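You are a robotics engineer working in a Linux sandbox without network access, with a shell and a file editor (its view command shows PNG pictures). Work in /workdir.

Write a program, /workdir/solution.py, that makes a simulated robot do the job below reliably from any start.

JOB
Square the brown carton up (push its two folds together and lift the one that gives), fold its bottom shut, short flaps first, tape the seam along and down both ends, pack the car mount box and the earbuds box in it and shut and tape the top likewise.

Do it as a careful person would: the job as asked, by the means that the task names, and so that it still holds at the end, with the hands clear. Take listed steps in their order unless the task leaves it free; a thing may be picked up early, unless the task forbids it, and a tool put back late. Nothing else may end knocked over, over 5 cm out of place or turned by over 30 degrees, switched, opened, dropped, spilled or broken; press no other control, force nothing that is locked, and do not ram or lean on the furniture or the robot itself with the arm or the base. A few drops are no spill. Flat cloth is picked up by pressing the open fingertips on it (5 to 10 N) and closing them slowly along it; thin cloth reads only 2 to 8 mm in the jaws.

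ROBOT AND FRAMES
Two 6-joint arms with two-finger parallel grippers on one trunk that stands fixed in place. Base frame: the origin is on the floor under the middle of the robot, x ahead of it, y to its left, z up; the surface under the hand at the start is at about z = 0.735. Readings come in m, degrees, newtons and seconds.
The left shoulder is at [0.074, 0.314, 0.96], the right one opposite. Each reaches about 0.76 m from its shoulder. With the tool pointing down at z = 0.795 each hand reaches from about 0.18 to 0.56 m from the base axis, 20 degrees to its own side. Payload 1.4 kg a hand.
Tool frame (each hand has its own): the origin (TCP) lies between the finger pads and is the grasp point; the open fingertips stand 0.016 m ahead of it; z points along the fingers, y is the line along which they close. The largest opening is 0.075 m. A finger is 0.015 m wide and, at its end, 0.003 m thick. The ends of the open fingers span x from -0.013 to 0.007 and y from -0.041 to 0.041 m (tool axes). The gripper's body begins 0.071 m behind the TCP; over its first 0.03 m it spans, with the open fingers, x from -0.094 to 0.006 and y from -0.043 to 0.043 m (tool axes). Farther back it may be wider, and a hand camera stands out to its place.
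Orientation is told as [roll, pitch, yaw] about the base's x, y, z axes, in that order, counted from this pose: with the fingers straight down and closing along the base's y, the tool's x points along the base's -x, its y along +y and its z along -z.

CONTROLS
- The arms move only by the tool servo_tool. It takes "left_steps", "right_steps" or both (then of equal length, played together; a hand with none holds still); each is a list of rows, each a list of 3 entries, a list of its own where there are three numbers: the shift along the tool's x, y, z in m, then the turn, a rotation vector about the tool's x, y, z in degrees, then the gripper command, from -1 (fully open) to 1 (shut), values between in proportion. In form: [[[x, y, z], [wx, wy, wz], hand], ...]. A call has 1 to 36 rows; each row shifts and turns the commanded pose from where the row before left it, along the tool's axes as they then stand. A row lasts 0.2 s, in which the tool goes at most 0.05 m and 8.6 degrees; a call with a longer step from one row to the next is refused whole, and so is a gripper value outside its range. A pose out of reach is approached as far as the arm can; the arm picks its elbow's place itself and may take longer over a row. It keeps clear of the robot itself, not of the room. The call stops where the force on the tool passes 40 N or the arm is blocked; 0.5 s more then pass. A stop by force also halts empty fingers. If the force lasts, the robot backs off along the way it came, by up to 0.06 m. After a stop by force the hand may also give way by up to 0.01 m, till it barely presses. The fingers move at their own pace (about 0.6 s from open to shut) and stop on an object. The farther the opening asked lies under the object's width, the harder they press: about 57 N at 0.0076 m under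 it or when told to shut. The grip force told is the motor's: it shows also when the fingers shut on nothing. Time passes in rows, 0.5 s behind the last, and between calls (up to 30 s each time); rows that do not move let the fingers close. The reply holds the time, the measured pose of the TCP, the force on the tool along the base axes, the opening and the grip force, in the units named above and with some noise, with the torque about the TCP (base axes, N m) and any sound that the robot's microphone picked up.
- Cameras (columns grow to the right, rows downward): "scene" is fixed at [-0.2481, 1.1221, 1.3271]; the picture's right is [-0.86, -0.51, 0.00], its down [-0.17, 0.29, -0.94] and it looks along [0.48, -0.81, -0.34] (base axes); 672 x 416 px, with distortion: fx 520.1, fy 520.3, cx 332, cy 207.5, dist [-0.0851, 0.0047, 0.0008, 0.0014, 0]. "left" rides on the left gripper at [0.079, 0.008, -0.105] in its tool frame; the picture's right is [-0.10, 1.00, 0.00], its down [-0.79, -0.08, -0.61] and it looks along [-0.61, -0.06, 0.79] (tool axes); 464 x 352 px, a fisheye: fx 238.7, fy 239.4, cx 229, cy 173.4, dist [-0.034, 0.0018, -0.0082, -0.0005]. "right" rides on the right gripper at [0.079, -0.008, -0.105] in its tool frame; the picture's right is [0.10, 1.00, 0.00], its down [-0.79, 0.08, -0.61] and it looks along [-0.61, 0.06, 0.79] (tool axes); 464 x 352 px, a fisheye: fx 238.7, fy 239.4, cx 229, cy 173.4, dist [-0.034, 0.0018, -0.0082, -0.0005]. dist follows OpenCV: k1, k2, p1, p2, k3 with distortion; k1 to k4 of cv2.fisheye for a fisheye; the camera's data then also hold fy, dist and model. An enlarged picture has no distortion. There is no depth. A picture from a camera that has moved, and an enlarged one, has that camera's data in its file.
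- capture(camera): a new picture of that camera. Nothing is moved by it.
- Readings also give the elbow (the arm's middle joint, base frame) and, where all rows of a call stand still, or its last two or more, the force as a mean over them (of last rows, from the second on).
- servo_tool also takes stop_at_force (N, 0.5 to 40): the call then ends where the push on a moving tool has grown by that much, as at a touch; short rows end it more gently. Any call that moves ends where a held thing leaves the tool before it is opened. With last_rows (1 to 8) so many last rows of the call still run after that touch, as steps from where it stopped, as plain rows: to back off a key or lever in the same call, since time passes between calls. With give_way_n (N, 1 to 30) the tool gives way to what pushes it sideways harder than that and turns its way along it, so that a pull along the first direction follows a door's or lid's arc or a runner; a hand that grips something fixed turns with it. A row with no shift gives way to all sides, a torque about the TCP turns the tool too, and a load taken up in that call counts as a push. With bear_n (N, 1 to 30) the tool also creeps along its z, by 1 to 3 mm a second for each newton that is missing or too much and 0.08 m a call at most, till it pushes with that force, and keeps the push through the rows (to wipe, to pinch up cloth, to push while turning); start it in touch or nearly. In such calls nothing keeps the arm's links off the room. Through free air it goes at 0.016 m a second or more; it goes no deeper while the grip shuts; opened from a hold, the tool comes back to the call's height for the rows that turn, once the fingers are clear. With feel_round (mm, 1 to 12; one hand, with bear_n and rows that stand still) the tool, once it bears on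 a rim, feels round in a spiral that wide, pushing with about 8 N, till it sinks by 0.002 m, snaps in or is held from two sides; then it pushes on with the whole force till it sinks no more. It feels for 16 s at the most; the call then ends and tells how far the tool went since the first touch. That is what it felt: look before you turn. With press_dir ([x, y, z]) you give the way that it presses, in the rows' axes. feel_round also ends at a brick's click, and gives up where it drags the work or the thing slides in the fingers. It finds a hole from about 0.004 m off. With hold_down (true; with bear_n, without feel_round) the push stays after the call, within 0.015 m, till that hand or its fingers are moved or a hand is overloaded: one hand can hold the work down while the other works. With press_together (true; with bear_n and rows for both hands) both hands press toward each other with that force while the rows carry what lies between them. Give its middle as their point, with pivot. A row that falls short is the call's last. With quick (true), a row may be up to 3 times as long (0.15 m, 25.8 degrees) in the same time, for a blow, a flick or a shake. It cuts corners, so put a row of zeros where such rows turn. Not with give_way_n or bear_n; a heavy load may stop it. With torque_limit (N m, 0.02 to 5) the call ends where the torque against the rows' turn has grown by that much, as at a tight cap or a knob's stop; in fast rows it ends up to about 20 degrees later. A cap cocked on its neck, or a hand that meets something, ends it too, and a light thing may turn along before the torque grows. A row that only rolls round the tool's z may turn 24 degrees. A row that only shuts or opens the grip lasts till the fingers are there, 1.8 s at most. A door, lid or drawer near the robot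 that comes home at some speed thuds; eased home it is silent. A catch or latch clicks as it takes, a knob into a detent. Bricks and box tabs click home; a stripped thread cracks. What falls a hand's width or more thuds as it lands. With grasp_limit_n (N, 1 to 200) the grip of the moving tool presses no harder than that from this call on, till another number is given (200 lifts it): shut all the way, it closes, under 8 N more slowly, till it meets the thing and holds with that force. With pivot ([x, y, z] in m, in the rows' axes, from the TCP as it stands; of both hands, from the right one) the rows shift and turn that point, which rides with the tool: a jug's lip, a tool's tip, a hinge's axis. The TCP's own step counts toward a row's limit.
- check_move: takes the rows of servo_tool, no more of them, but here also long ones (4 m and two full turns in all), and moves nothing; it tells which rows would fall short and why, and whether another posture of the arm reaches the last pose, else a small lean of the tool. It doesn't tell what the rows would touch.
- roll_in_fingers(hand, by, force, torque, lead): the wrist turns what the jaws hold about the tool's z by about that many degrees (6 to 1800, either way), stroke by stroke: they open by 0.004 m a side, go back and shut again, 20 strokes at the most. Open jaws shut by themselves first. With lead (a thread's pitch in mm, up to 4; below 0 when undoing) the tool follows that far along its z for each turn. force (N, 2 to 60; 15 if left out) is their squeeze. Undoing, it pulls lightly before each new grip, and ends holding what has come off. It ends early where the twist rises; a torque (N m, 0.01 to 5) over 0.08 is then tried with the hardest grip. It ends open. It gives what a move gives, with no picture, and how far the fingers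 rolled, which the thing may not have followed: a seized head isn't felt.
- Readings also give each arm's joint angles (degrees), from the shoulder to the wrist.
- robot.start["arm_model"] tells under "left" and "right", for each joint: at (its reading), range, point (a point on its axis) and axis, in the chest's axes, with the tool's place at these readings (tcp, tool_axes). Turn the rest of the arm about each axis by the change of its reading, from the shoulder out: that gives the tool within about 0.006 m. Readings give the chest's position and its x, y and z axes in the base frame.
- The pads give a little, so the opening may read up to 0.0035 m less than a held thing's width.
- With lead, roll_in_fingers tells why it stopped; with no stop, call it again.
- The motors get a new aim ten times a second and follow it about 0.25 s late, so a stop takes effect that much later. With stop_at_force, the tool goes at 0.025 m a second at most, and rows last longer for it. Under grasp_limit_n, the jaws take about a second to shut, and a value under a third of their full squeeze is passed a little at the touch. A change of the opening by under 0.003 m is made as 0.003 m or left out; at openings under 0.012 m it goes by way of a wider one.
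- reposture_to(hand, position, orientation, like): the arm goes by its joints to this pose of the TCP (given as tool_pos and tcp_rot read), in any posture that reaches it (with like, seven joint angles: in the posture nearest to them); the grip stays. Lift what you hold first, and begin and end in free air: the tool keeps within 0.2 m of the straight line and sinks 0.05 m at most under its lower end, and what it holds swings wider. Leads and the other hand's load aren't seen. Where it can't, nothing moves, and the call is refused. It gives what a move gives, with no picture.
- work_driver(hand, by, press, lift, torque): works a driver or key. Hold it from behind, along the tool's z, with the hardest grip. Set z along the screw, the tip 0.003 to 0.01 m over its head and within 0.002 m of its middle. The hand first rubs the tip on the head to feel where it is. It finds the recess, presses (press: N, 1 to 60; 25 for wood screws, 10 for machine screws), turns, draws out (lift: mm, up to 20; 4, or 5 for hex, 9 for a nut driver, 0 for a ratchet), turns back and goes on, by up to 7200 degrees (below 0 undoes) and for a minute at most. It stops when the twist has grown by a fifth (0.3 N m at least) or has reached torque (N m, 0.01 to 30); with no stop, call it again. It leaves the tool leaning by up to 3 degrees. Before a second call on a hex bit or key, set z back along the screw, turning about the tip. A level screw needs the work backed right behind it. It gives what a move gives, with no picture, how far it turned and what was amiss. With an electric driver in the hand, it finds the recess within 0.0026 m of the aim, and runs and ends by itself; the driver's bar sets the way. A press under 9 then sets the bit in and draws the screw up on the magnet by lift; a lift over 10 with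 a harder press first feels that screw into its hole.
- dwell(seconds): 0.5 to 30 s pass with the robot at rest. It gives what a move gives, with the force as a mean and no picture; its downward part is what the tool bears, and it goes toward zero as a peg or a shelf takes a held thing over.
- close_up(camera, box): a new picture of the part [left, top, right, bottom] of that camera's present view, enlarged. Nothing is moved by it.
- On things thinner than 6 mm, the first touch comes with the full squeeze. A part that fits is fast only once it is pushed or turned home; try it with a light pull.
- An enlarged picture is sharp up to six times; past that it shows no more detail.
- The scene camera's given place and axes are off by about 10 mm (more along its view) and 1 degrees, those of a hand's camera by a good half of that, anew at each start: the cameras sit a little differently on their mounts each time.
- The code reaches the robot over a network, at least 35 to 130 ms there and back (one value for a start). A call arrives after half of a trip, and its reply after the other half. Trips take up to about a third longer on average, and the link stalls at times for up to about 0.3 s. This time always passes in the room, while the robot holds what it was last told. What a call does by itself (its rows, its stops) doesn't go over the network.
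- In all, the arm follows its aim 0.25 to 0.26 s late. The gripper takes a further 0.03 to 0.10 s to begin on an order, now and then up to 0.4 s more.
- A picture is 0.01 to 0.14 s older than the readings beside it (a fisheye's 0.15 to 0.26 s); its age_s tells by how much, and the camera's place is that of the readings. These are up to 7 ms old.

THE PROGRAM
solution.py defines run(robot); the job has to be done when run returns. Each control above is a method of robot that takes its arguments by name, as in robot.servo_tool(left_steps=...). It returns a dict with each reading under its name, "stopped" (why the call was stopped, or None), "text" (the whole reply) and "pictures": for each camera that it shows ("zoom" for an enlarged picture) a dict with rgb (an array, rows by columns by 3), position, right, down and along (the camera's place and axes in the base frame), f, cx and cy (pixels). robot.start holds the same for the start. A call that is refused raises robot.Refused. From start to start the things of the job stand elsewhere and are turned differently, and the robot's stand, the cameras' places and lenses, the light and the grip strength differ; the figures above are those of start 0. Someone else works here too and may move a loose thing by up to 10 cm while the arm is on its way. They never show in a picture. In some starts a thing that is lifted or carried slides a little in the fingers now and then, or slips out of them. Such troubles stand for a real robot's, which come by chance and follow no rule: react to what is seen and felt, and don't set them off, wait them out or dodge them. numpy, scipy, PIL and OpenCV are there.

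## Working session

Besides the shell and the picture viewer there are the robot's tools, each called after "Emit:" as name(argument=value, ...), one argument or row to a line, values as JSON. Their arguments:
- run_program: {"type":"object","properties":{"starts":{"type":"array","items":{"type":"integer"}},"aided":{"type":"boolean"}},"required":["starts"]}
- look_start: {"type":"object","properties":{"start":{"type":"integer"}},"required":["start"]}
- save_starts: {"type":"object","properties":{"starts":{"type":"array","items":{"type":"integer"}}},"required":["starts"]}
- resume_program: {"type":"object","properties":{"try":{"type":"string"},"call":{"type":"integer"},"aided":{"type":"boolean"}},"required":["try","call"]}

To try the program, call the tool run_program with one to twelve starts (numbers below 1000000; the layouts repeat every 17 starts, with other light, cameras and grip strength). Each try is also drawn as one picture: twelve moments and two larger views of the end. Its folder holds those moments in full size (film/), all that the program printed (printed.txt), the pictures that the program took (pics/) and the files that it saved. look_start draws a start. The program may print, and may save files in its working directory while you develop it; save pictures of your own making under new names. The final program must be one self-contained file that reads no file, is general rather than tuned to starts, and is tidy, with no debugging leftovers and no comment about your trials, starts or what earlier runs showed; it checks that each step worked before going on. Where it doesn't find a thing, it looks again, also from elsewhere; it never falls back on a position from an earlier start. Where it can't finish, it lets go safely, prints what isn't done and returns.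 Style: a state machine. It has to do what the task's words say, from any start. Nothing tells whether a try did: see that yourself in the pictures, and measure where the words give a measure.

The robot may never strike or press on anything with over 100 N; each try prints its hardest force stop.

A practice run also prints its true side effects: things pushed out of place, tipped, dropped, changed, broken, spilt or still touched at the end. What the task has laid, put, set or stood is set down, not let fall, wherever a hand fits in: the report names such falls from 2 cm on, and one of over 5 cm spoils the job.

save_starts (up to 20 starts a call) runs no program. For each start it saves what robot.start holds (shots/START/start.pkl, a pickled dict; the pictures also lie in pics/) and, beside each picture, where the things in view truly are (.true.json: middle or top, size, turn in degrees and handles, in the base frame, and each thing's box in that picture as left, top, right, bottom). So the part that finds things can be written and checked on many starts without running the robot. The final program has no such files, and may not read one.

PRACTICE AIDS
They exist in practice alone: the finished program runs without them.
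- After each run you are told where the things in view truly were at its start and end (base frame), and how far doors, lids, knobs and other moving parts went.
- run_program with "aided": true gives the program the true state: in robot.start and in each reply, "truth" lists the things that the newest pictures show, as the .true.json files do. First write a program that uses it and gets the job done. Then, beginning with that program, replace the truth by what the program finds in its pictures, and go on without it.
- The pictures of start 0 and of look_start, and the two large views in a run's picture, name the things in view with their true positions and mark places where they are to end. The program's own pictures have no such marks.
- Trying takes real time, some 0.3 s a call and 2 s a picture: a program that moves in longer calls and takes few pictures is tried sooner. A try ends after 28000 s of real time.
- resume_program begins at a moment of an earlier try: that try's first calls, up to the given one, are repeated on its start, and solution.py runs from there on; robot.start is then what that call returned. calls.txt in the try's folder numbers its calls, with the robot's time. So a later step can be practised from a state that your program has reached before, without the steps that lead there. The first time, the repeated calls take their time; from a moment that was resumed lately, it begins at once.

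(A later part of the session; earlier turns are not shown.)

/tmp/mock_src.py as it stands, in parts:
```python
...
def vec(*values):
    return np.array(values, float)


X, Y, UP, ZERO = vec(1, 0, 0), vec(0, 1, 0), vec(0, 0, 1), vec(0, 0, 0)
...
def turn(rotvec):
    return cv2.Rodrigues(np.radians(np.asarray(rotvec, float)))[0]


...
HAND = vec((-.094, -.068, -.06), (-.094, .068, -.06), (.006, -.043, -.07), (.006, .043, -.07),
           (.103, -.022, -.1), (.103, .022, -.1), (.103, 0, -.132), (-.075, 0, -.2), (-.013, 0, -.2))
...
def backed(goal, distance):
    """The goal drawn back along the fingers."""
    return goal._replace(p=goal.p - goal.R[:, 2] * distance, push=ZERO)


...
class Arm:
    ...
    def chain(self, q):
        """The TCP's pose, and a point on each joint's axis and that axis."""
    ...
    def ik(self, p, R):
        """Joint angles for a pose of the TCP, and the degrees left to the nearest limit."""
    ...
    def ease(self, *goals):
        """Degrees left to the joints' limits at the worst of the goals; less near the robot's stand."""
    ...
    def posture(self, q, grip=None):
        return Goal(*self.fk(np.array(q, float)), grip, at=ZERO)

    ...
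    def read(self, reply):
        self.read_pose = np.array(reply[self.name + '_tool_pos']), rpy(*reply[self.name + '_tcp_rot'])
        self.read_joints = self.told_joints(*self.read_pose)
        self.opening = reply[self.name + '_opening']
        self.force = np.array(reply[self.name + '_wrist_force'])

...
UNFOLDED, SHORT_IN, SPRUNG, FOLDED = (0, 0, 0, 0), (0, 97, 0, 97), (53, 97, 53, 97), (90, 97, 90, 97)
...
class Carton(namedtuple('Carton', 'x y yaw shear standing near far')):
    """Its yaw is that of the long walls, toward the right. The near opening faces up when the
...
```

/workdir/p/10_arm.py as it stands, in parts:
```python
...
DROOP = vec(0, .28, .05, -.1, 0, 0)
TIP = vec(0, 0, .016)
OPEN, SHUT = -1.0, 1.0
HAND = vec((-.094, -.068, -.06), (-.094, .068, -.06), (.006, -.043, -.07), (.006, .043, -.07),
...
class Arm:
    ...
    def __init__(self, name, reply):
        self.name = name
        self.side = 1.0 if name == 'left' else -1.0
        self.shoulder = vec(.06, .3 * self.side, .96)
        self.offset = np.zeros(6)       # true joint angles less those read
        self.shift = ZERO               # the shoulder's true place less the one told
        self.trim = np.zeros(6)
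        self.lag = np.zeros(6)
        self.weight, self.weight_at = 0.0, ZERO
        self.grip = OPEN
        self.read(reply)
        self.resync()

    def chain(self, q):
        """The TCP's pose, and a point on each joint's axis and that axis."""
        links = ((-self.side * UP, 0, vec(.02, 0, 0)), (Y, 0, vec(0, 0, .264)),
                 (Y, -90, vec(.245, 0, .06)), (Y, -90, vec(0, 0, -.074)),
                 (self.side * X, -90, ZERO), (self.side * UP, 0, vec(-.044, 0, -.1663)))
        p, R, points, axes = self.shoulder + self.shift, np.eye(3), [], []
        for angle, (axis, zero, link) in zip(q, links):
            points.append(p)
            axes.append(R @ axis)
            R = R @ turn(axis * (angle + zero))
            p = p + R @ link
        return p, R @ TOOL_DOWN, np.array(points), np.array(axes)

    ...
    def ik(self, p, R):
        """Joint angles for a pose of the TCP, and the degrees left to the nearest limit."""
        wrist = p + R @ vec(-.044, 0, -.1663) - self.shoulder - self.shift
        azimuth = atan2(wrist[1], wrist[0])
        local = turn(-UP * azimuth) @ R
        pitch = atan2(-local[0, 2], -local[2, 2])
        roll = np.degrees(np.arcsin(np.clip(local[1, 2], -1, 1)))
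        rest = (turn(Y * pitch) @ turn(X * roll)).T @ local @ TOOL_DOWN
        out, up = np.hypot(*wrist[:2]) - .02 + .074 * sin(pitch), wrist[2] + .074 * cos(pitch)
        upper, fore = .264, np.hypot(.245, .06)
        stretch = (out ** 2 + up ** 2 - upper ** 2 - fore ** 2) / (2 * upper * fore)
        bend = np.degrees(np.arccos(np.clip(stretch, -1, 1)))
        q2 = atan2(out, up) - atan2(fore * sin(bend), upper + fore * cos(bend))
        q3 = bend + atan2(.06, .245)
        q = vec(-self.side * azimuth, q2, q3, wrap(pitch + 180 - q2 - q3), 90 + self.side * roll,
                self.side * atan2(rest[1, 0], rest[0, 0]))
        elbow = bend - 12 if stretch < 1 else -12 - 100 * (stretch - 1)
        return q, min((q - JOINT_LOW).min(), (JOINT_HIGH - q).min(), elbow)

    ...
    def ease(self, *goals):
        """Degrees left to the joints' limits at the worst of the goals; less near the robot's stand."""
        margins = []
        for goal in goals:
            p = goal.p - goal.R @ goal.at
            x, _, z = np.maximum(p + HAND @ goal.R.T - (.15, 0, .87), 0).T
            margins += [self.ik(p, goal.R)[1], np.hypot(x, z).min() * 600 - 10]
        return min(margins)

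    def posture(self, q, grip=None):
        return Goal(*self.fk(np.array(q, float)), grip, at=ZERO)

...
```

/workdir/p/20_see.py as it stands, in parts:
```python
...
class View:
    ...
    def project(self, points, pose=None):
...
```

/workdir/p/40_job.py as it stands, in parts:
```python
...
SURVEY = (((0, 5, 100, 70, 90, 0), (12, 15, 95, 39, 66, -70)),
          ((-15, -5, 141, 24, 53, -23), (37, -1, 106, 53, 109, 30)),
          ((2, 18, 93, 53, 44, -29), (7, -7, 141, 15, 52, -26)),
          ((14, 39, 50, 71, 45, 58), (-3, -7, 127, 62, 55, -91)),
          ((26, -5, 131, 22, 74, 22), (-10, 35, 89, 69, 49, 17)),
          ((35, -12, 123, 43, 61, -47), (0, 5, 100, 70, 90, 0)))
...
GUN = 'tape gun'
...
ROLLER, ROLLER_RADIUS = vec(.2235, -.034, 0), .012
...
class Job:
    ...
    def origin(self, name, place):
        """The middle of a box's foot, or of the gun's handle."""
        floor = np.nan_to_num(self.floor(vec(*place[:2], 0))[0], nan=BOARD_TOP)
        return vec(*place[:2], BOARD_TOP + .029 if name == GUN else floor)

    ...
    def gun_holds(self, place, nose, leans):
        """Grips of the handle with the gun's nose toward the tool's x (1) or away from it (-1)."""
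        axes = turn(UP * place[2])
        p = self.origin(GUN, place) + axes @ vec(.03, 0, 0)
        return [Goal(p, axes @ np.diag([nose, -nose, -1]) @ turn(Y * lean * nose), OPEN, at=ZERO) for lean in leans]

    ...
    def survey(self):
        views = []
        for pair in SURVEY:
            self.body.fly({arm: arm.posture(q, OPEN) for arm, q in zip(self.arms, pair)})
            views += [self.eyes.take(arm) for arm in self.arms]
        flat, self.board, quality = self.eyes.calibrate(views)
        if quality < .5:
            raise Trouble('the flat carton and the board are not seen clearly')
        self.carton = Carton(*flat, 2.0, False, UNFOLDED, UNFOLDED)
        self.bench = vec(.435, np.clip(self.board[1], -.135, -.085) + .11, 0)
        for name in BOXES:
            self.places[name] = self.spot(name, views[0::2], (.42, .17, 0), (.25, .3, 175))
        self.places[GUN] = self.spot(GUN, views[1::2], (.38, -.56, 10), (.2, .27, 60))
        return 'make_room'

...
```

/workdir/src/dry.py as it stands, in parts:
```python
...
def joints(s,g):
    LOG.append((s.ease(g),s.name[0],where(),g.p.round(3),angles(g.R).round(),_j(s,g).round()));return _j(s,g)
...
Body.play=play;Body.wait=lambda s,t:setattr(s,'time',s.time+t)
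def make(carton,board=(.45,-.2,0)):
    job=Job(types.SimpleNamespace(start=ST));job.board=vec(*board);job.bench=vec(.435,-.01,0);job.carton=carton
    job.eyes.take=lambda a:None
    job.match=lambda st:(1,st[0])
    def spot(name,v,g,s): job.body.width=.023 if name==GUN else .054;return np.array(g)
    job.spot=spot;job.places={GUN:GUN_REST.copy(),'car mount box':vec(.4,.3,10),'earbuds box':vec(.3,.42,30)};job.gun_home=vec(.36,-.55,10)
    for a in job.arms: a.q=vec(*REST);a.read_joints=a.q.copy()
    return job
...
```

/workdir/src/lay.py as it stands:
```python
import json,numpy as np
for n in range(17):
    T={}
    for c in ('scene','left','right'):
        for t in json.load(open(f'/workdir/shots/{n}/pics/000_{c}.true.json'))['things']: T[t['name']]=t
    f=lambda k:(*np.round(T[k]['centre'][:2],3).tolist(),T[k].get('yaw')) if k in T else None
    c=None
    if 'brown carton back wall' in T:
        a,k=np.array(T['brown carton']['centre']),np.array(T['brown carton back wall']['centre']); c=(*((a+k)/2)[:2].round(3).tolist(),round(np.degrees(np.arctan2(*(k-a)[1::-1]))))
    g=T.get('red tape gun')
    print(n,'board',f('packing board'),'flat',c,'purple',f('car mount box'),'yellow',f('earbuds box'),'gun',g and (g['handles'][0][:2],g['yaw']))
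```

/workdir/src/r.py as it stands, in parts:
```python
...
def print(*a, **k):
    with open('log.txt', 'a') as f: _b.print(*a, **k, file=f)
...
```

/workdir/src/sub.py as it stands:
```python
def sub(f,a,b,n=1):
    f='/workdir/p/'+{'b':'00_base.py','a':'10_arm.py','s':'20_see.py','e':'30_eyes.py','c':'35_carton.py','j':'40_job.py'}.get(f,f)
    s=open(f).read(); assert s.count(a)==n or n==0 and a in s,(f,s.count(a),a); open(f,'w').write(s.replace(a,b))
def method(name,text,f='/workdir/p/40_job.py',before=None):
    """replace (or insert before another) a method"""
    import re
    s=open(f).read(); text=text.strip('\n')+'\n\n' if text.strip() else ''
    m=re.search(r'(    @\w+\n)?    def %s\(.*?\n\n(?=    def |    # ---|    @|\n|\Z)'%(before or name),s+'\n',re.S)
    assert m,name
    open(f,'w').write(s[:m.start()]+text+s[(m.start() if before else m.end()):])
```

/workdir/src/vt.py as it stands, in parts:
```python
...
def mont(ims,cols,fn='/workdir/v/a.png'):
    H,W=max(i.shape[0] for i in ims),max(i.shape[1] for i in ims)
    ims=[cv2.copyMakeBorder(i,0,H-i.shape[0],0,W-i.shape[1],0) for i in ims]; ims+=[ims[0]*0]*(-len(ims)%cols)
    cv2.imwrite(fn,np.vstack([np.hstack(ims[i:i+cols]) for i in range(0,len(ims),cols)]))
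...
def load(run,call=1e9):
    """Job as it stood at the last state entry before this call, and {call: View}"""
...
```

```bash
cd /workdir; for s in 0 5 7 12; do echo "--- $s"; grep -v "  spot" runs/055_start$s/log.txt | cut -c1-200 | tail -n +4; done; for s in 5 12 0; do echo "--- $s"; grep " square" runs/055_start$s/trace.txt | cut -c1-150 | awk 'NR>2&&NR<11||NR>=19' | head -20; done
```

```text
--- 0
  see #37 q=0.89 (0.439 -0.096 yaw -90 sh 2 ly (0, 0, 0, 0)) 0.2s TRUE [ 0.435 -0.085  0.747] yaw -90 top [ 1.   -0.    0.01] wall 2 {}
== square t=57 call 37
== ease_creases t=92 call 53
  see #56 q=0.80 (0.444 -0.046 yaw -92 sh 72 ly (0, 0, 0, 0)) 1.7s TRUE [ 0.434 -0.035  0.815] yaw -91 top [ 1.   -0.02 -0.  ] wall 71 {}
  see #64 q=0.86 (0.441 -0.014 yaw -92 sh 92 ly (0, 0, 0, 0)) 0.9s TRUE [ 0.435 -0.007  0.82 ] yaw -91 top [ 1.   -0.02  0.  ] wall 92 {}
== tip_up t=128 call 64
  see #75 q=0.74 (0.442 -0.006 yaw -86 sh 94 UP (0, 0, 0, 0)) 2.0s TRUE [0.435 0.001 0.867] yaw -85 top [-0. -0. -1.] wall 85 {'kb': 1, 'ft': 2}
== fold_short_flaps t=151 call 75
  see #84 q=0.67 (0.446 -0.005 yaw -87 sh 92 UP (0, 97, 0, 97)) 1.0s TRUE [0.437 0.001 0.867] yaw -86 top [ 0.  0. -1.] wall 88 {'kb': -1, 'kt': 2, 'fb': -1, 'ft': 1, 'lb': 86, 'rb': 91}
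== fold_long_flaps t=175 call 84
  see #93 q=0.60 (0.474 0.007 yaw -104 sh 93 UP (53, 97, 15, 97)) 3.9s TRUE [0.467 0.008 0.867] yaw -103 top [-0.  0. -1.] wall 92 {'kb': 53, 'kt': 6, 'fb': 9, 'lb': 88, 'rb': 90}
TROUBLE t=197 call 93 the long flaps do not go down
--- 5
  see #53 q=0.91 (0.516 -0.257 yaw -61 sh 2 ly (0, 0, 0, 0)) 0.1s TRUE [ 0.528 -0.252  0.748] yaw -61 top [0.87 0.49 0.01] wall 2 {}
  see #63 q=0.82 (0.438 -0.152 yaw -88 sh 2 ly (0, 0, 0, 0)) 0.9s TRUE [ 0.456 -0.152  0.748] yaw -87 top [1.   0.06 0.01] wall 2 {}
== square t=92 call 63
STOPPED 100.0 stopped in row 7 (left hand): the force on the tool passed its limit at 40 N (the readings are from after the stop); the commanded pose is now the measured one
TROUBLE t=100 call 67 stopped in row 7 (left hand): the force on the tool passed its limit at 40 N (the readings are from after the stop); the commanded pose is now the measured one
--- 7
  see #37 q=0.97 (0.477 -0.090 yaw -89 sh 2 ly (0, 0, 0, 0)) 0.1s TRUE [ 0.487 -0.092  0.747] yaw -90 top [1.   0.01 0.01] wall 2 {}
  see #47 q=0.91 (0.448 -0.090 yaw -89 sh 2 ly (0, 0, 0, 0)) 0.1s TRUE [ 0.458 -0.092  0.747] yaw -89 top [1.   0.01 0.01] wall 2 {}
== square t=75 call 47
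== ease_creases t=113 call 65
  see #68 q=0.86 (0.451 -0.045 yaw -90 sh 71 ly (0, 0, 0, 0)) 0.9s TRUE [ 0.459 -0.044  0.815] yaw -90 top [ 1.  0. -0.] wall 70 {'ft': 1, 'lt': 1}
  see #76 q=0.81 (0.450 -0.018 yaw -90 sh 92 ly (0, 0, 0, 0)) 1.0s TRUE [ 0.458 -0.019  0.82 ] yaw -90 top [ 1.    0.01 -0.  ] wall 92 {'ft': 1, 'lt': 1}
== tip_up t=148 call 76
  see #87 q=0.74 (0.431 -0.003 yaw -87 sh 96 UP (0, 0, 0, 0)) 1.9s TRUE [ 0.44  -0.004  0.867] yaw -86 top [ 0.  0. -1.] wall 84 {'ft': 1, 'lt': 1}
== fold_short_flaps t=170 call 87
  see #96 q=0.70 (0.434 -0.005 yaw -87 sh 92 UP (0, 97, 0, 97)) 0.9s TRUE [ 0.442 -0.005  0.867] yaw -87 top [ 0.  0. -1.] wall 88 {'kb': -2, 'kt': 1, 'fb': -1, 'ft': 2, 'lb': 88, 'lt': 1, 'rb': 89}
== fold_long_flaps t=195 call 96
  see #105 q=0.79 (0.442 -0.007 yaw -96 sh 88 UP (53, 97, 53, 97)) 3.6s TRUE [ 0.45  -0.008  0.867] yaw -96 top [-0.  0. -1.] wall 92 {'kb': 53, 'kt': 2, 'fb': 53, 'lb': 89, 'lt': 1, 'rb': 89}
== turn_gun t=217 call 105
== tape t=246 call 123
  see #127 q=0.79 (0.439 -0.006 yaw -96 sh 87 UP (90, 97, 90, 97)) 0.5s TRUE [ 0.45  -0.008  0.867] yaw -96 top [ 0. -0. -1.] wall 92 {'kb': 90, 'kt': 2, 'fb': 90, 'lb': 90, 'lt': 1, 'rb': 90}
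TEXT 260.2 ['the right forearm leant on something, up to 17 N']
STOPPED 261.8 stopped in row 2 (right hand): the arm was blocked (forearm on something outside); the commanded pose is now the measured one
TEXT 261.8 ['the right forearm leant on something, up to 26 N']
TROUBLE t=262 call 131 stopped in row 2 (right hand): the arm was blocked (forearm on something outside); the commanded pose is now the measured one
--- 12
  see #53 q=0.93 (0.388 -0.278 yaw -14 sh 2 ly (0, 0, 0, 0)) 0.1s TRUE [ 0.4   -0.275  0.748] yaw -14 top [0.24 0.97 0.  ] wall 2 {}
  see #63 q=0.86 (0.388 -0.212 yaw -55 sh 2 ly (0, 0, 0, 0)) 0.9s TRUE [ 0.399 -0.211  0.748] yaw -56 top [ 0.82  0.57 -0.  ] wall 2 {}
  see #73 q=0.89 (0.392 -0.149 yaw -91 sh 2 ly (0, 0, 0, 0)) 0.1s TRUE [ 0.403 -0.15   0.748] yaw -91 top [ 1.   -0.01  0.01] wall 2 {}
  see #83 q=0.95 (0.434 -0.139 yaw -90 sh 2 ly (0, 0, 0, 0)) 0.1s TRUE [ 0.447 -0.139  0.747] yaw -90 top [ 1.   -0.01  0.01] wall 2 {}
== square t=126 call 83
STOPPED 145.6 stopped in row 3 (right hand): the arm was blocked (hand on something outside); the commanded pose is now the measured one
TROUBLE t=146 call 97 stopped in row 3 (right hand): the arm was blocked (hand on something outside); the commanded pose is now the measured one
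--- 5
#65 t=97 square:1115 l n=3 p [0.43  0.062 0.76 ] rpy [-35.   0.   2.] err [-0.  2. -1.] rot [-0.  0.  0.] F [-3.  1.  1.] o 0.000
#65 t=97 square:1115 r n=3 p [ 0.444 -0.363  0.76 ] rpy [22.  0.  2.] err [-2.  1. -1.] rot [-0.  0.  0.] F [0. 0. 1.] o 0.000
#66 t=98 square:1116 l n=4 p [0.427 0.066 0.739] rpy [-34.   1.   2.] err [-3.  6.  0.] rot [1. 1. 0.] F [-1.  1.  7.] o 0.000
#66 t=98 square:1116 r n=4 p [ 0.444 -0.363  0.741] rpy [22.  0.  2.] err [-3.  0.  2.] rot [-0.  0.  0.] F [ 2. -0.  6.] o 0.000
#67 t=100 square:1118 l n=10 p [0.436 0.043 0.744] rpy [-32.   1.   4.] err [ 4. 33.  7.] rot [3. 1. 2.] F [1. 0. 0.] o 0.000
#67 t=100 square:1118 r n=10 p [ 0.446 -0.334  0.742] rpy [18. -1.  2.] err [  3. -45. -34.] rot [-4. -1.  0.] F [-2. -0.  2.] o 0.000
--- 12
#85 t=130 square:1115 l n=3 p [0.433 0.072 0.763] rpy [-36.   0.   0.] err [ 0. -2.  2.] rot [-1.  0. -0.] F [ 0. -0.  1.] o 0.000
#85 t=130 square:1115 r n=3 p [ 0.434 -0.351  0.76 ] rpy [22.  0.  0.] err [-1.  0. -1.] rot [ 0.  0. -0.] F [-1.  0.  2.] o 0.000
#86 t=131 square:1116 l n=4 p [0.43  0.075 0.742] rpy [-34.   1.   1.] err [-3.  2.  3.] rot [1. 1. 0.] F [-0.  1.  7.] o 0.000
#86 t=131 square:1116 r n=4 p [ 0.433 -0.353  0.739] rpy [21.  0.  0.] err [-3. -3.  0.] rot [-1.  0. -0.] F [-1.  1.  6.] o 0.000
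#87 t=134 square:1118 l n=10 p [0.437 0.053 0.743] rpy [-31.   1.   2.] err [ 4. 30.  3.] rot [4. 1. 2.] F [-5. 13. 11.] o 0.000
#87 t=134 square:1118 r n=10 p [ 0.439 -0.317  0.769] rpy [15. -2.  0.] err [  4. -41.  -6.] rot [-7. -2. -0.] F [  3. -10.  -2.] o 0.000
#88 t=135 square:1121 l n=3 p [0.438 0.052 0.743] rpy [-31.   1.   2.] err [ 5. 35.  2.] rot [4. 1. 2.] F [-3. 13. 12.] o 0.000
#88 t=135 square:1121 r n=3 p [ 0.441 -0.315  0.776] rpy [12. -2.  0.] err [  6. -55.  -7.] rot [-10.  -2.  -0.] F [  2. -12.  -1.] o 0.000
#93 t=141 square:1121 l n=3 p [0.437 0.05  0.743] rpy [-25.   2.   3.] err [ 4. 63. -3.] rot [10.  2.  3.] F [-6. 18. 14.] o 0.000
#93 t=141 square:1121 r n=3 p [ 0.458 -0.303  0.822] rpy [ 0. -6. -0.] err [  23. -118.   -0.] rot [-22.  -5.  -2.] F [  2. -24.   4.] o 0.000
#94 t=142 square:1121 l n=3 p [0.437 0.05  0.743] rpy [-24.   2.   3.] err [ 4. 69. -5.] rot [11.  2.  3.] F [-4. 19. 16.] o 0.000
#94 t=142 square:1121 r n=3 p [ 0.462 -0.3    0.833] rpy [-2. -7. -1.] err [  28. -129.    3.] rot [-24.  -6.  -2.] F [  3. -25.   5.] o 0.000
#95 t=143 square:1121 l n=3 p [0.437 0.049 0.743] rpy [-23.   2.   4.] err [ 4. 74. -6.] rot [12.  2.  3.] F [-5. 21. 15.] o 0.000
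#95 t=143 square:1121 r n=3 p [ 0.467 -0.296  0.844] rpy [-4. -8. -1.] err [  33. -141.    6.] rot [-26.  -7.  -3.] F [  2. -27.   5.] o 0.000
#96 t=144 square:1121 l n=3 p [0.438 0.049 0.742] rpy [-22.   2.   4.] err [ 4. 80. -7.] rot [13.  3.  3.] F [-5. 22. 16.] o 0.000
#96 t=144 square:1121 r n=3 p [ 0.474 -0.291  0.855] rpy [-6. -9. -1.] err [  40. -151.    9.] rot [-28.  -9.  -4.] F [  3. -29.   8.] o 0.000
#97 t=146 square:1121 l n=3 p [0.435 0.059 0.744] rpy [-18.   3.   4.] err [ 1. 96. -6.] rot [17.  3.  3.] F [1. 0. 0.] o 0.000
#97 t=146 square:1121 r n=3 p [ 0.479 -0.299  0.873] rpy [-12. -11.   1.] err [  45. -174.   18.] rot [-34. -11.  -3.] F [ 2. -1.  1.] o 0.000
--- 0
#39 t=61 square:1115 l n=3 p [0.44  0.115 0.761] rpy [-35.   0.  -0.] err [-1. -1.  0.] rot [-0.  0.  0.] F [ 0. -0.  3.] o 0.000
#39 t=61 square:1115 r n=3 p [ 0.434 -0.309  0.759] rpy [22.  0. -1.] err [-3. -1. -2.] rot [ 0.  0. -0.] F [-2.  0.  2.] o 0.000
#40 t=63 square:1116 l n=4 p [0.438 0.119 0.739] rpy [-34.   1.  -0.] err [-3.  3.  0.] rot [1. 1. 0.] F [-2.  2.  8.] o 0.000
#40 t=63 square:1116 r n=4 p [ 0.434 -0.311  0.742] rpy [22.  1. -1.] err [-4. -3.  3.] rot [-0.  1. -0.] F [-1.  1.  7.] o 0.000
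#41 t=65 square:1118 l n=10 p [0.446 0.097 0.74 ] rpy [-31.   1.   1.] err [ 5. 31.  3.] rot [4. 1. 2.] F [-3. 13. 13.] o 0.000
#41 t=65 square:1118 r n=10 p [ 0.442 -0.266  0.774] rpy [17. -1. -1.] err [  4. -33.  -2.] rot [-5. -1. -0.] F [-0. -8. -1.] o 0.000
#42 t=66 square:1121 l n=3 p [0.446 0.097 0.74 ] rpy [-30.   1.   2.] err [ 5. 37.  2.] rot [5. 1. 2.] F [-5. 14. 14.] o 0.000
#42 t=66 square:1121 r n=3 p [ 0.444 -0.264  0.781] rpy [14. -1. -1.] err [  6. -47.  -4.] rot [-8. -1. -0.] F [  0. -11.  -2.] o 0.000
#47 t=73 square:1121 l n=3 p [0.446 0.095 0.739] rpy [-24.   1.   2.] err [ 6. 65. -4.] rot [11.  1.  2.] F [-4. 19. 15.] o 0.000
#47 t=73 square:1121 r n=3 p [ 0.448 -0.256  0.82 ] rpy [ 1. -2. -1.] err [   9. -113.   -5.] rot [-21.  -2.  -1.] F [ -1. -23.   2.] o 0.000
#48 t=74 square:1121 l n=3 p [0.446 0.095 0.739] rpy [-23.   1.   2.] err [ 6. 70. -5.] rot [12.  1.  3.] F [-6. 20. 17.] o 0.000
#48 t=74 square:1121 r n=3 p [ 0.449 -0.253  0.828] rpy [-1. -3. -1.] err [  10. -125.   -5.] rot [-23.  -2.  -1.] F [  1. -23.   3.] o 0.000
#49 t=75 square:1121 l n=3 p [0.446 0.094 0.739] rpy [-22.   1.   2.] err [ 6. 76. -6.] rot [12.  2.  3.] F [-4. 21. 17.] o 0.000
#49 t=75 square:1121 r n=3 p [ 0.447 -0.201  0.866] rpy [ 6. -3. -2.] err [  8. -88.  25.] rot [-17.  -3.  -2.] F [ -0. -16.  15.] o 0.000
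#50 t=78 square:1134 l n=11 p [0.446 0.091 0.74 ] rpy [-59.   1.  -0.] err [0. 3. 1.] rot [-1.  1.  0.] F [-0.  0.  5.] o 0.000
#50 t=78 square:1134 r n=11 p [ 0.442 -0.068  0.855] rpy [30. -4. -0.] err [-3.  1. -2.] rot [0. 1. 0.] F [-3. -3.  1.] o 0.000
#52 t=91 square:1137 r n=7 p [ 0.442 -0.185  0.868] rpy [30. -5. -1.] err [-2.  1.  3.] rot [-0. -0. -0.] F [ 5.  1. -1.] o 0.000
#53 t=92 square:1138 l n=6 p [0.45  0.173 0.881] rpy [-41. -11.  -1.] err [ 3. -0.  2.] rot [-1. -1. -0.] F [-4. -2. -2.] o 0.000
#53 t=92 square:1138 r n=6 p [ 0.442 -0.195  0.969] rpy [30. -5. -1.] err [-2.  1. -2.] rot [ 0.  0. -0.] F [-3.  1. -2.] o 0.000
```

```bash
cd /workdir && tail -8 runs/055_start7/trace.txt | cut -c1-170; grep spot runs/055_start7/log.txt | tail -4; ls runs/055_start7/film; grep -E "fold_(long|short)" runs/055_start7/trace.txt | cut -c1-170
```

```text
#122 t=244 put:990 r n=4 p [ 0.323 -0.571  0.868] rpy [ -0. -30.  48.] err [-0. -0.  2.] rot [ 0. -0.  0.] F [ 2. -0. -2.] o 0.075
#123 t=246 rest:1012 r n=8 p [ 0.334 -0.304  0.971] rpy [-0. -5. -0.] err [-1. -3.  1.] rot [-0.  0. -0.] F [ 2. -0. -0.] o 0.075
#124 t=248 tape:1281 l n=6 p [0.45  0.067 1.012] rpy [  0. -38. -96.] err [ 1. -1. -2.] rot [-0. -0. -0.] F [-2.  0. -1.] o 0.070
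#125 t=250 tape:1282 l n=10 p [0.446 0.044 0.916] rpy [ -1. -37. -95.] err [-0.  1. -6.] rot [1. 1. 0.] F [ 2. -1. 18.] o 0.044
#126 t=253 find_carton:875 r n=9 p [ 0.329 -0.201  1.133] rpy [  0. -24.  60.] err [-3. -3.  0.] rot [-0.  0.  0.] F [-6. -3. -4.] o 0.075
#128 t=256 rest:1012 r n=9 p [ 0.335 -0.302  0.971] rpy [-0. -5.  0.] err [ 0. -1.  1.] rot [-0.  0.  0.] F [5. 1. 2.] o 0.075
#129 t=260 pick:938 r n=18 p [ 0.364 -0.521  0.882] rpy [   1.   25. -127.] err [15. 21. 12.] rot [-1. -0.  4.] F [-1. 11.  1.] o 0.075
#131 t=262 pick:938 r n=2 p [ 0.366 -0.519  0.88 ] rpy [   1.   24. -127.] err [ 5.  8. 60.] rot [-1. -0.  5.] F [0. 1. 0.] o 0.075
  spot #22 car mount box [ 0.574  0.197 42.643] ([0.583, 0.193, 0.765], 132.0)
  spot #108 tape gun [ 0.446 -0.476 12.134] ([0.444, -0.476, 0.77], 10.0)
  spot #110 tape gun [ 0.446 -0.476 12.361] ([0.444, -0.476, 0.77], 10.0)
  spot #130 tape gun [ 0.356 -0.532 47.646] ([0.36, -0.534, 0.77], 47.0)
00_0s.png
01_20s.png
02_47s.png
03_64s.png
04_80s.png
05_91s.png
06_116s.png
07_140s.png
08_166s.png
09_204s.png
10_229s.png
11_262s.png
#88 t=174 fold_short_flaps:1216 l n=6 p [0.423 0.146 1.03 ] rpy [ 18. -34. -97.] err [-0.  2.  1.] rot [-0. -0. -0.] F [ 5. -1.  3.] o 0.000
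#88 t=174 fold_short_flaps:1216 r n=6 p [ 0.438 -0.15   1.031] rpy [-18. -33. 104.] err [-2. -1.  2.] rot [-0. -0.  0.] F [2. 1. 1.] o 0.000
#89 t=176 fold_short_flaps:1217 l n=3 p [0.424 0.146 0.972] rpy [ 19. -34. -98.] err [1. 1. 3.] rot [-0. -1. -0.] F [ 2. -1.  1.] o 0.000
#89 t=176 fold_short_flaps:1217 r n=3 p [ 0.44 -0.15  0.97] rpy [-19. -33. 104.] err [ 0. -1.  1.] rot [-0. -0.  0.] F [4. 1. 1.] o 0.000
#90 t=178 fold_short_flaps:1218 l n=11 p [0.433 0.053 0.934] rpy [ 14. -25. -92.] err [ 5. -2. 14.] rot [-1. -2. -0.] F [-1.  1.  9.] o 0.000
#90 t=178 fold_short_flaps:1218 r n=11 p [ 0.439 -0.063  0.934] rpy [-14. -23.  98.] err [ 4. -4. 14.] rot [-0. -2. -0.] F [-0. -2. 10.] o 0.000
#91 t=180 fold_short_flaps:1221 l n=4 p [0.42  0.078 0.878] rpy [  8. -12. -88.] err [-7. 14. -5.] rot [3. 3. 1.] F [ 2. -3.  2.] o 0.000
#91 t=180 fold_short_flaps:1221 r n=4 p [ 0.427 -0.085  0.875] rpy [ -8. -11.  94.] err [ -8. -17.  -8.] rot [-4.  2. -1.] F [-2.  1.  2.] o 0.000
#93 t=193 fold_short_flaps:1224 l n=9 p [0.424 0.131 1.03 ] rpy [ 18. -34. -97.] err [0. 2. 1.] rot [-0.  0. -0.] F [ 2. -0. -0.] o 0.000
#93 t=193 fold_short_flaps:1224 r n=9 p [ 0.438 -0.135  1.03 ] rpy [-18. -33. 104.] err [-1. -1.  1.] rot [-0.  0.  0.] F [-1.  1. -1.] o 0.000
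#97 t=198 fold_long_flaps:1245 l n=7 p [0.321 0.022 1.019] rpy [  3. -45. -89.] err [-0.  0.  1.] rot [-0.  0. -0.] F [ 4. -2.  3.] o 0.000
#97 t=198 fold_long_flaps:1245 r n=7 p [ 0.547 -0.029  1.02 ] rpy [-30. -41. 114.] err [-0.  2.  2.] rot [ 0. -0. -0.] F [1. 1. 1.] o 0.000
#98 t=199 fold_long_flaps:1246 l n=2 p [0.332 0.024 0.981] rpy [  3. -45. -89.] err [1. 1. 3.] rot [-0. -0. -0.] F [ 0. -2.  2.] o 0.000
#98 t=199 fold_long_flaps:1246 r n=2 p [ 0.536 -0.032  0.981] rpy [-30. -41. 114.] err [-2.  0.  3.] rot [-0. -0.  0.] F [7. 3. 1.] o 0.000
#99 t=200 fold_long_flaps:1247 l n=1 p [0.332 0.024 0.978] rpy [  3. -45. -89.] err [0. 1. 0.] rot [-0. -0. -0.] F [-0. -1.  2.] o 0.000
#99 t=200 fold_long_flaps:1247 r n=1 p [ 0.536 -0.032  0.98 ] rpy [-30. -41. 114.] err [-1.  0.  2.] rot [ 0. -0.  0.] F [4. 1. 1.] o 0.000
#100 t=204 fold_long_flaps:1248 l n=15 p [0.4   0.029 0.919] rpy [ -5. -44. -84.] err [-16.   3.  -4.] rot [ 1.  4. -0.] F [-2.  1. 13.] o 0.000
#100 t=204 fold_long_flaps:1248 r n=15 p [ 0.456 -0.041  0.92 ] rpy [-12. -43. 101.] err [ 4. -5. -3.] rot [-1. -1. -1.] F [-3. -1. 10.] o 0.000
#102 t=215 fold_long_flaps:1256 l n=7 p [0.383 0.025 1.034] rpy [  1. -45. -88.] err [-2. -0. -1.] rot [-0.  0. -0.] F [ 0. -1. -2.] o 0.000
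#102 t=215 fold_long_flaps:1256 r n=7 p [ 0.485 -0.035  1.032] rpy [-18. -44. 105.] err [ 0. -0. -3.] rot [ 0.  0. -0.] F [-6. -1. -3.] o 0.000
```

View /workdir/runs/055_start7/film.png

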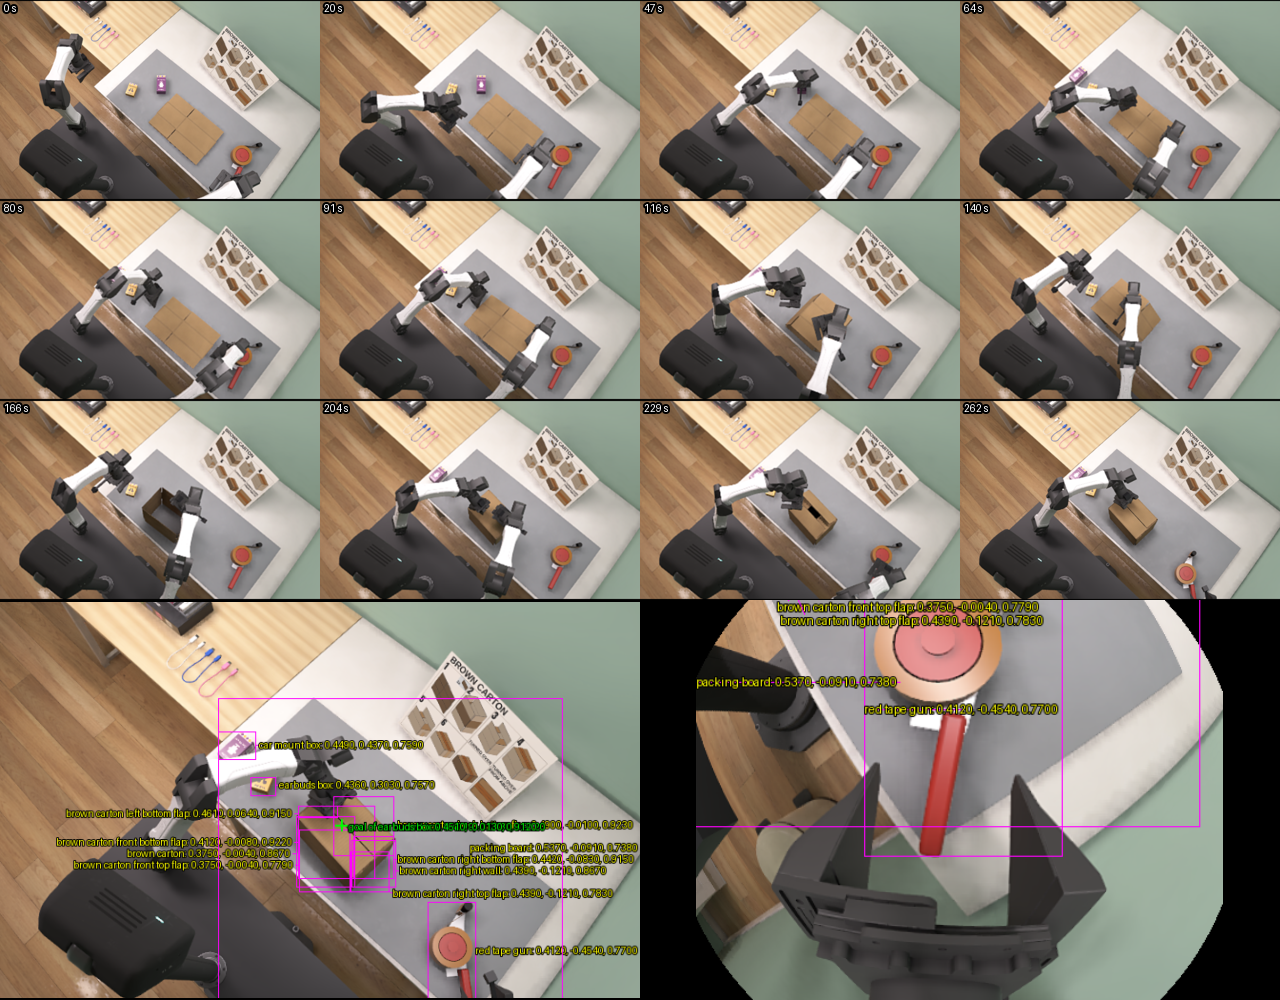

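```bash
cd /workdir && cat > /tmp/a.py <<'E'
exec(open('src/vt.py').read())
job,V=load('055_start7')
v=V[130]; a=job.right; p,R,J,A=a.chain(v.joints[a]+a.offset); print('joints',J,'board',job.board)
ims=[]
for c in (130,108,18):
    v=V[c]; im=cv2.resize(np.ascontiguousarray(v.lens['rgb'][...,::-1]),None,fx=1.4,fy=1.4)
    bx,by,_=job.board
    for dy,col in((-.58,(0,0,255)),(-.60,(255,0,0))):
        for z in (.735,):
            P=np.array([(x,by+dy,z) for x in np.arange(bx-.26,bx+.56,.02)]); P=P[(P-v.eye)@v.axes[:,2]>.05]
            for q in v.project(P): cv2.circle(im,tuple(np.int32(q*1.4)),1,col,-1)
    ims.append(im)
ims.append(cv2.imread('/workdir/shots/7/pics/000_scene.png'))
mont(ims,2)
E
python3 /tmp/a.py
```

```text
joints [[ 0.063 -0.301  0.956]
 [ 0.075 -0.317  0.956]
 [ 0.158 -0.426  1.182]
 [ 0.3   -0.612  1.088]
 [ 0.295 -0.606  1.015]
 [ 0.295 -0.606  1.015]] board [ 0.525 -0.09   0.34 ]
```

View /workdir/v/a.png

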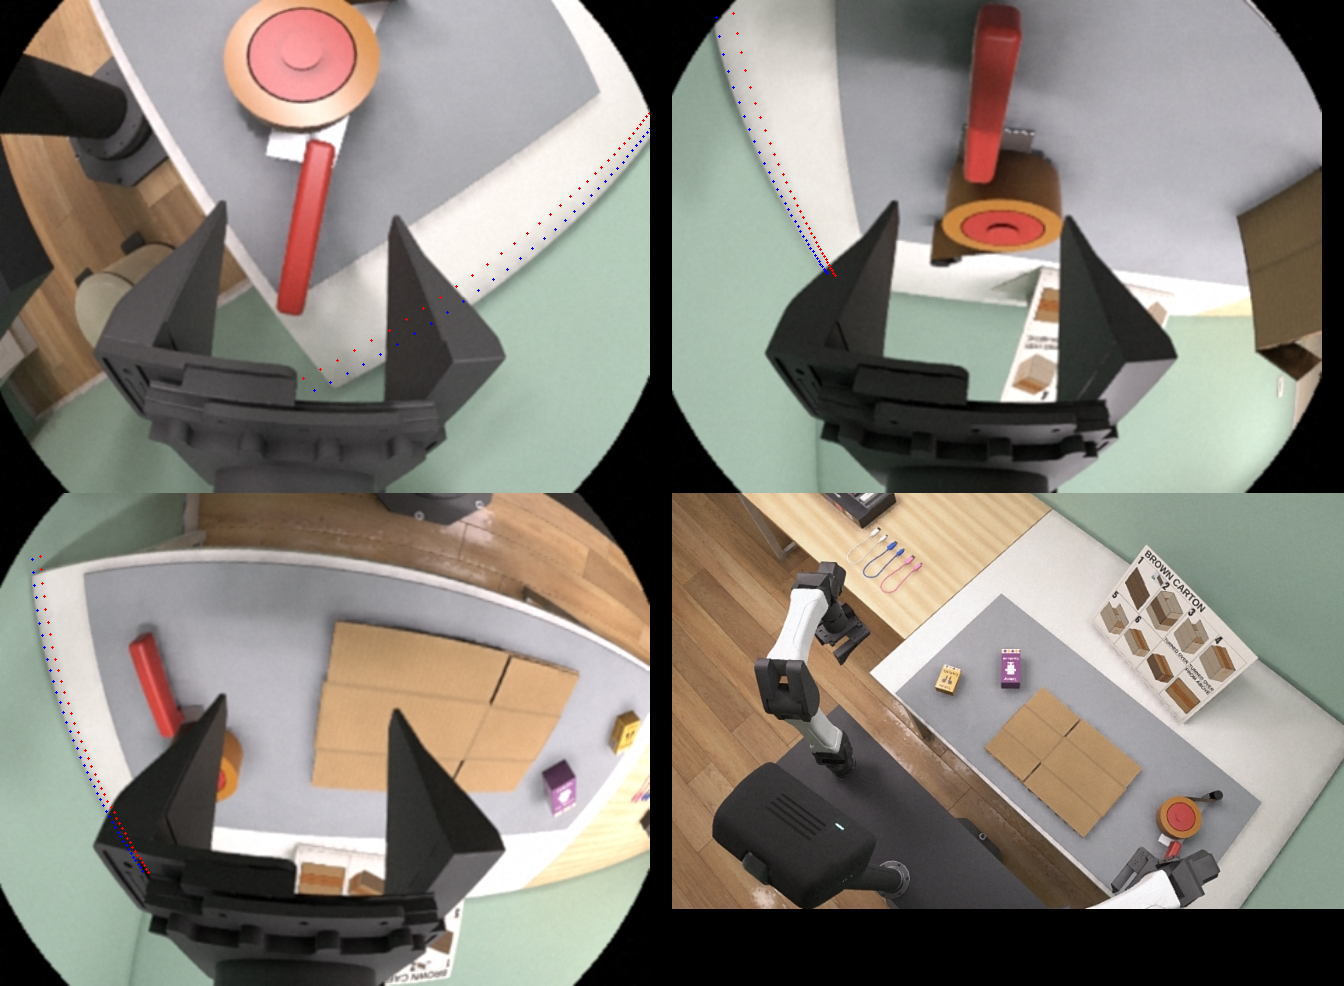

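```bash
cd /workdir && python3 - <<'E'
exec(open('/workdir/src/sub.py').read())
sub('a','''        """Degrees left to the joints' limits at the worst of the goals; less near the robot's stand."""
        margins = []
        for goal in goals:
            p = goal.p - goal.R @ goal.at
            x, _, z = np.maximum(p + HAND @ goal.R.T - (.15, 0, .87), 0).T
            margins += [self.ik(p, goal.R)[1], np.hypot(x, z).min() * 600 - 10]
        return min(margins)
''','''        """Degrees left to the joints' limits at the worst of the goals; less near the robot's stand
        and near the wall on its right."""
        margins = []
        for goal in goals:
            p = goal.p - goal.R @ goal.at
            x, _, z = np.maximum(p + HAND @ goal.R.T - (.15, 0, .87), 0).T
            to_wall = (p + goal.R @ WRIST)[1] - .09 - self.wall
            margins += [self.ik(p, goal.R)[1], np.hypot(x, z).min() * 600 - 10, to_wall * 600]
        return min(margins)
''')
sub('a','p + R @ vec(-.044, 0, -.1663) - self.shoulder','p + R @ WRIST - self.shoulder')
sub('a','TIP = vec(0, 0, .016)\n','TIP, WRIST = vec(0, 0, .016), vec(-.044, 0, -.1663)\n')
sub('a','(self.side * UP, 0, vec(-.044, 0, -.1663)))','(self.side * UP, 0, WRIST))')
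sub('a','''        self.trim = np.zeros(6)
''','''        self.wall = -np.inf             # its y
        self.trim = np.zeros(6)
''')
sub('j','''        self.bench = vec(''','''        self.right.wall = self.board[1] - .6
        self.bench = vec(''')
sub('../src/dry.py','board=(.45,-.2,0)','board=(.45,-.08,0)')
sub('../src/dry.py','job.carton=carton','job.carton=carton;job.right.wall=board[1]-.6')
E
python3 - <<'E'
exec(open('/workdir/src/dry.py').read())
job=make(Carton(.42,0,-90,90,True,FOLDED,UNFOLDED));a=job.right
R=[]
for x in np.arange(.33,.47,.02):
  for y in np.arange(-.5,-.3,.02):
    for yaw in range(30,100,5):
        pl=vec(x,y,yaw);e=lambda g:a.ease(g,backed(g,.11))
        e2=e(job.gun_holds(pl,1,[25])[0]);e1=[e(g) for g in job.gun_holds(pl,-1,(10,20,30,40))]
        nose=job.origin(GUN,pl)+turn(UP*yaw)@ROLLER
        R.append((min(e2,e1[0],e1[2]),pl,round(e2),np.round(e1),nose[:2]))
R.sort(key=lambda r:-r[0])
for r in [r for r in R if r[4][1]<-.22][:14]: print(*r[1:])
for name,(bx,by,gx,gy) in dict(s0=(.485,-.085,.39,-.47),s7=(.537,-.091,.444,-.476),s3=(.378,-.223,.284,-.607),s12=(.387,-.32,.296,-.705),s5=(.536,-.216,.435,-.598),w=(.54,-.32,.445,-.705)).items():
    a.wall=by-.6;print(name,[round(a.ease(g,backed(g,.11))) for g in job.gun_holds(vec(gx,gy,10),-1,(10,20,30,40))])
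for q in [p[1] for p in SURVEY]: a.wall=-.68;print(round(a.ease(a.posture(q))),end=' ')
E
python3 src/lay.py | cut -c1-220
```

```text
[ 0.39 -0.4  60.  ] 28 [34. 37. 30. 20.] [ 0.531 -0.223]
[ 0.35 -0.44 50.  ] 28 [36. 38. 30. 20.] [ 0.52  -0.291]
[ 0.41 -0.42 60.  ] 30 [32. 34. 28. 19.] [ 0.551 -0.243]
[ 0.37 -0.42 55.  ] 28 [35. 38. 30. 20.] [ 0.526 -0.256]
[ 0.43 -0.42 60.  ] 28 [30. 33. 30. 22.] [ 0.571 -0.243]
[ 0.39 -0.44 55.  ] 28 [33. 35. 29. 20.] [ 0.546 -0.276]
[ 0.37 -0.4  60.  ] 30 [36. 37. 28. 17.] [ 0.511 -0.223]
[ 0.35 -0.42 55.  ] 30 [36. 37. 28. 17.] [ 0.506 -0.256]
[ 0.35 -0.4  55.  ] 27 [37. 40. 31. 21.] [ 0.506 -0.236]
[ 0.41 -0.44 55.  ] 27 [31. 34. 31. 22.] [ 0.566 -0.276]
[ 0.37 -0.44 55.  ] 28 [34. 35. 27. 17.] [ 0.526 -0.276]
[ 0.41 -0.4  60.  ] 27 [33. 36. 31. 23.] [ 0.551 -0.223]
[ 0.39 -0.42 60.  ] 31 [33. 35. 26. 17.] [ 0.531 -0.243]
[ 0.45 -0.42 60.  ] 26 [28. 31. 31. 24.] [ 0.591 -0.243]
s0 [37, 50, 38, 16]
s7 [30, 46, 61, 47]
s3 [16, 4, -4, -10]
s12 [17, 11, 4, -10]
s5 [16, 33, 47, 41]
w [-55, -28, 4, 25]
48 35 34 26 19 18 0 board None flat (0.435, -0.085, -90) purple (0.335, 0.272, -138.0) yellow (0.555, 0.281, 176.0) gun ([0.39, -0.47], 10.0)
1 board (0.543, -0.145, -90.0) flat (0.507, -0.127, -80) purple (0.368, 0.131, 159.0) yellow (0.564, 0.208, -107.0) gun None
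2 board (0.489, -0.08, -91.0) flat (0.439, -0.08, -91) purple (0.344, 0.224, 51.0) yellow (0.566, 0.289, 146.0) gun None
3 board (0.378, -0.223, -90.0) flat (0.328, -0.223, -90) purple (0.257, 0.044, -131.0) yellow (0.46, 0.151, 121.0) gun None
4 board (0.393, -0.18, -89.0) flat (0.321, -0.242, -101) purple (0.334, 0.076, -123.0) yellow (0.406, 0.219, 39.0) gun ([0.303, -0.565], 11.0)
5 board (0.536, -0.216, -91.0) flat (0.528, -0.252, -60) purple (0.366, 0.139, -159.0) yellow (0.404, 0.02, 107.0) gun ([0.435, -0.598], 9.0)
6 board (0.485, -0.13, -90.0) flat (0.492, -0.126, -91) purple (0.302, 0.129, 174.0) yellow (0.431, 0.185, 5.0) gun None
7 board None flat (0.486, -0.092, -90) purple (0.583, 0.193, 132.0) yellow (0.436, 0.303, 115.0) gun ([0.444, -0.476], 10.0)
8 board (0.531, -0.126, -89.0) flat (0.484, -0.056, -83) purple (0.473, 0.197, -72.0) yellow (0.594, 0.204, 74.0) gun ([0.442, -0.511], 11.0)
9 board (0.432, -0.097, -90.0) flat (0.382, -0.088, -76) purple (0.369, 0.296, 50.0) yellow (0.487, 0.193, -43.0) gun None
10 board (0.381, -0.247, -90.0) flat (0.394, -0.202, -11) purple (0.289, 0.134, -74.0) yellow (0.412, 0.028, -9.0) gun None
11 board (0.435, -0.145, -90.0) flat (0.408, -0.068, -86) purple (0.302, 0.176, -105.0) yellow (0.517, 0.202, -61.0) gun None
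12 board (0.387, -0.32, -89.0) flat (0.399, -0.275, -14) purple (0.261, 0.039, 18.0) yellow (0.416, -0.012, -47.0) gun None
13 board (0.538, -0.236, -89.0) flat (0.488, -0.236, -89) purple (0.374, 0.132, -52.0) yellow (0.58, 0.041, -157.0) gun None
14 board (0.435, -0.246, -91.0) flat (0.374, -0.182, -85) purple (0.334, 0.151, -102.0) yellow (0.473, 0.083, 105.0) gun None
15 board (0.445, -0.228, -90.0) flat (0.43, -0.258, -80) purple (0.355, 0.022, 37.0) yellow (0.466, 0.079, 21.0) gun None
16 board (0.425, -0.178, -90.0) flat None purple (0.293, 0.186, 4.0) yellow (0.478, 0.186, -22.0) gun ([0.331, -0.563], 10.0)
```

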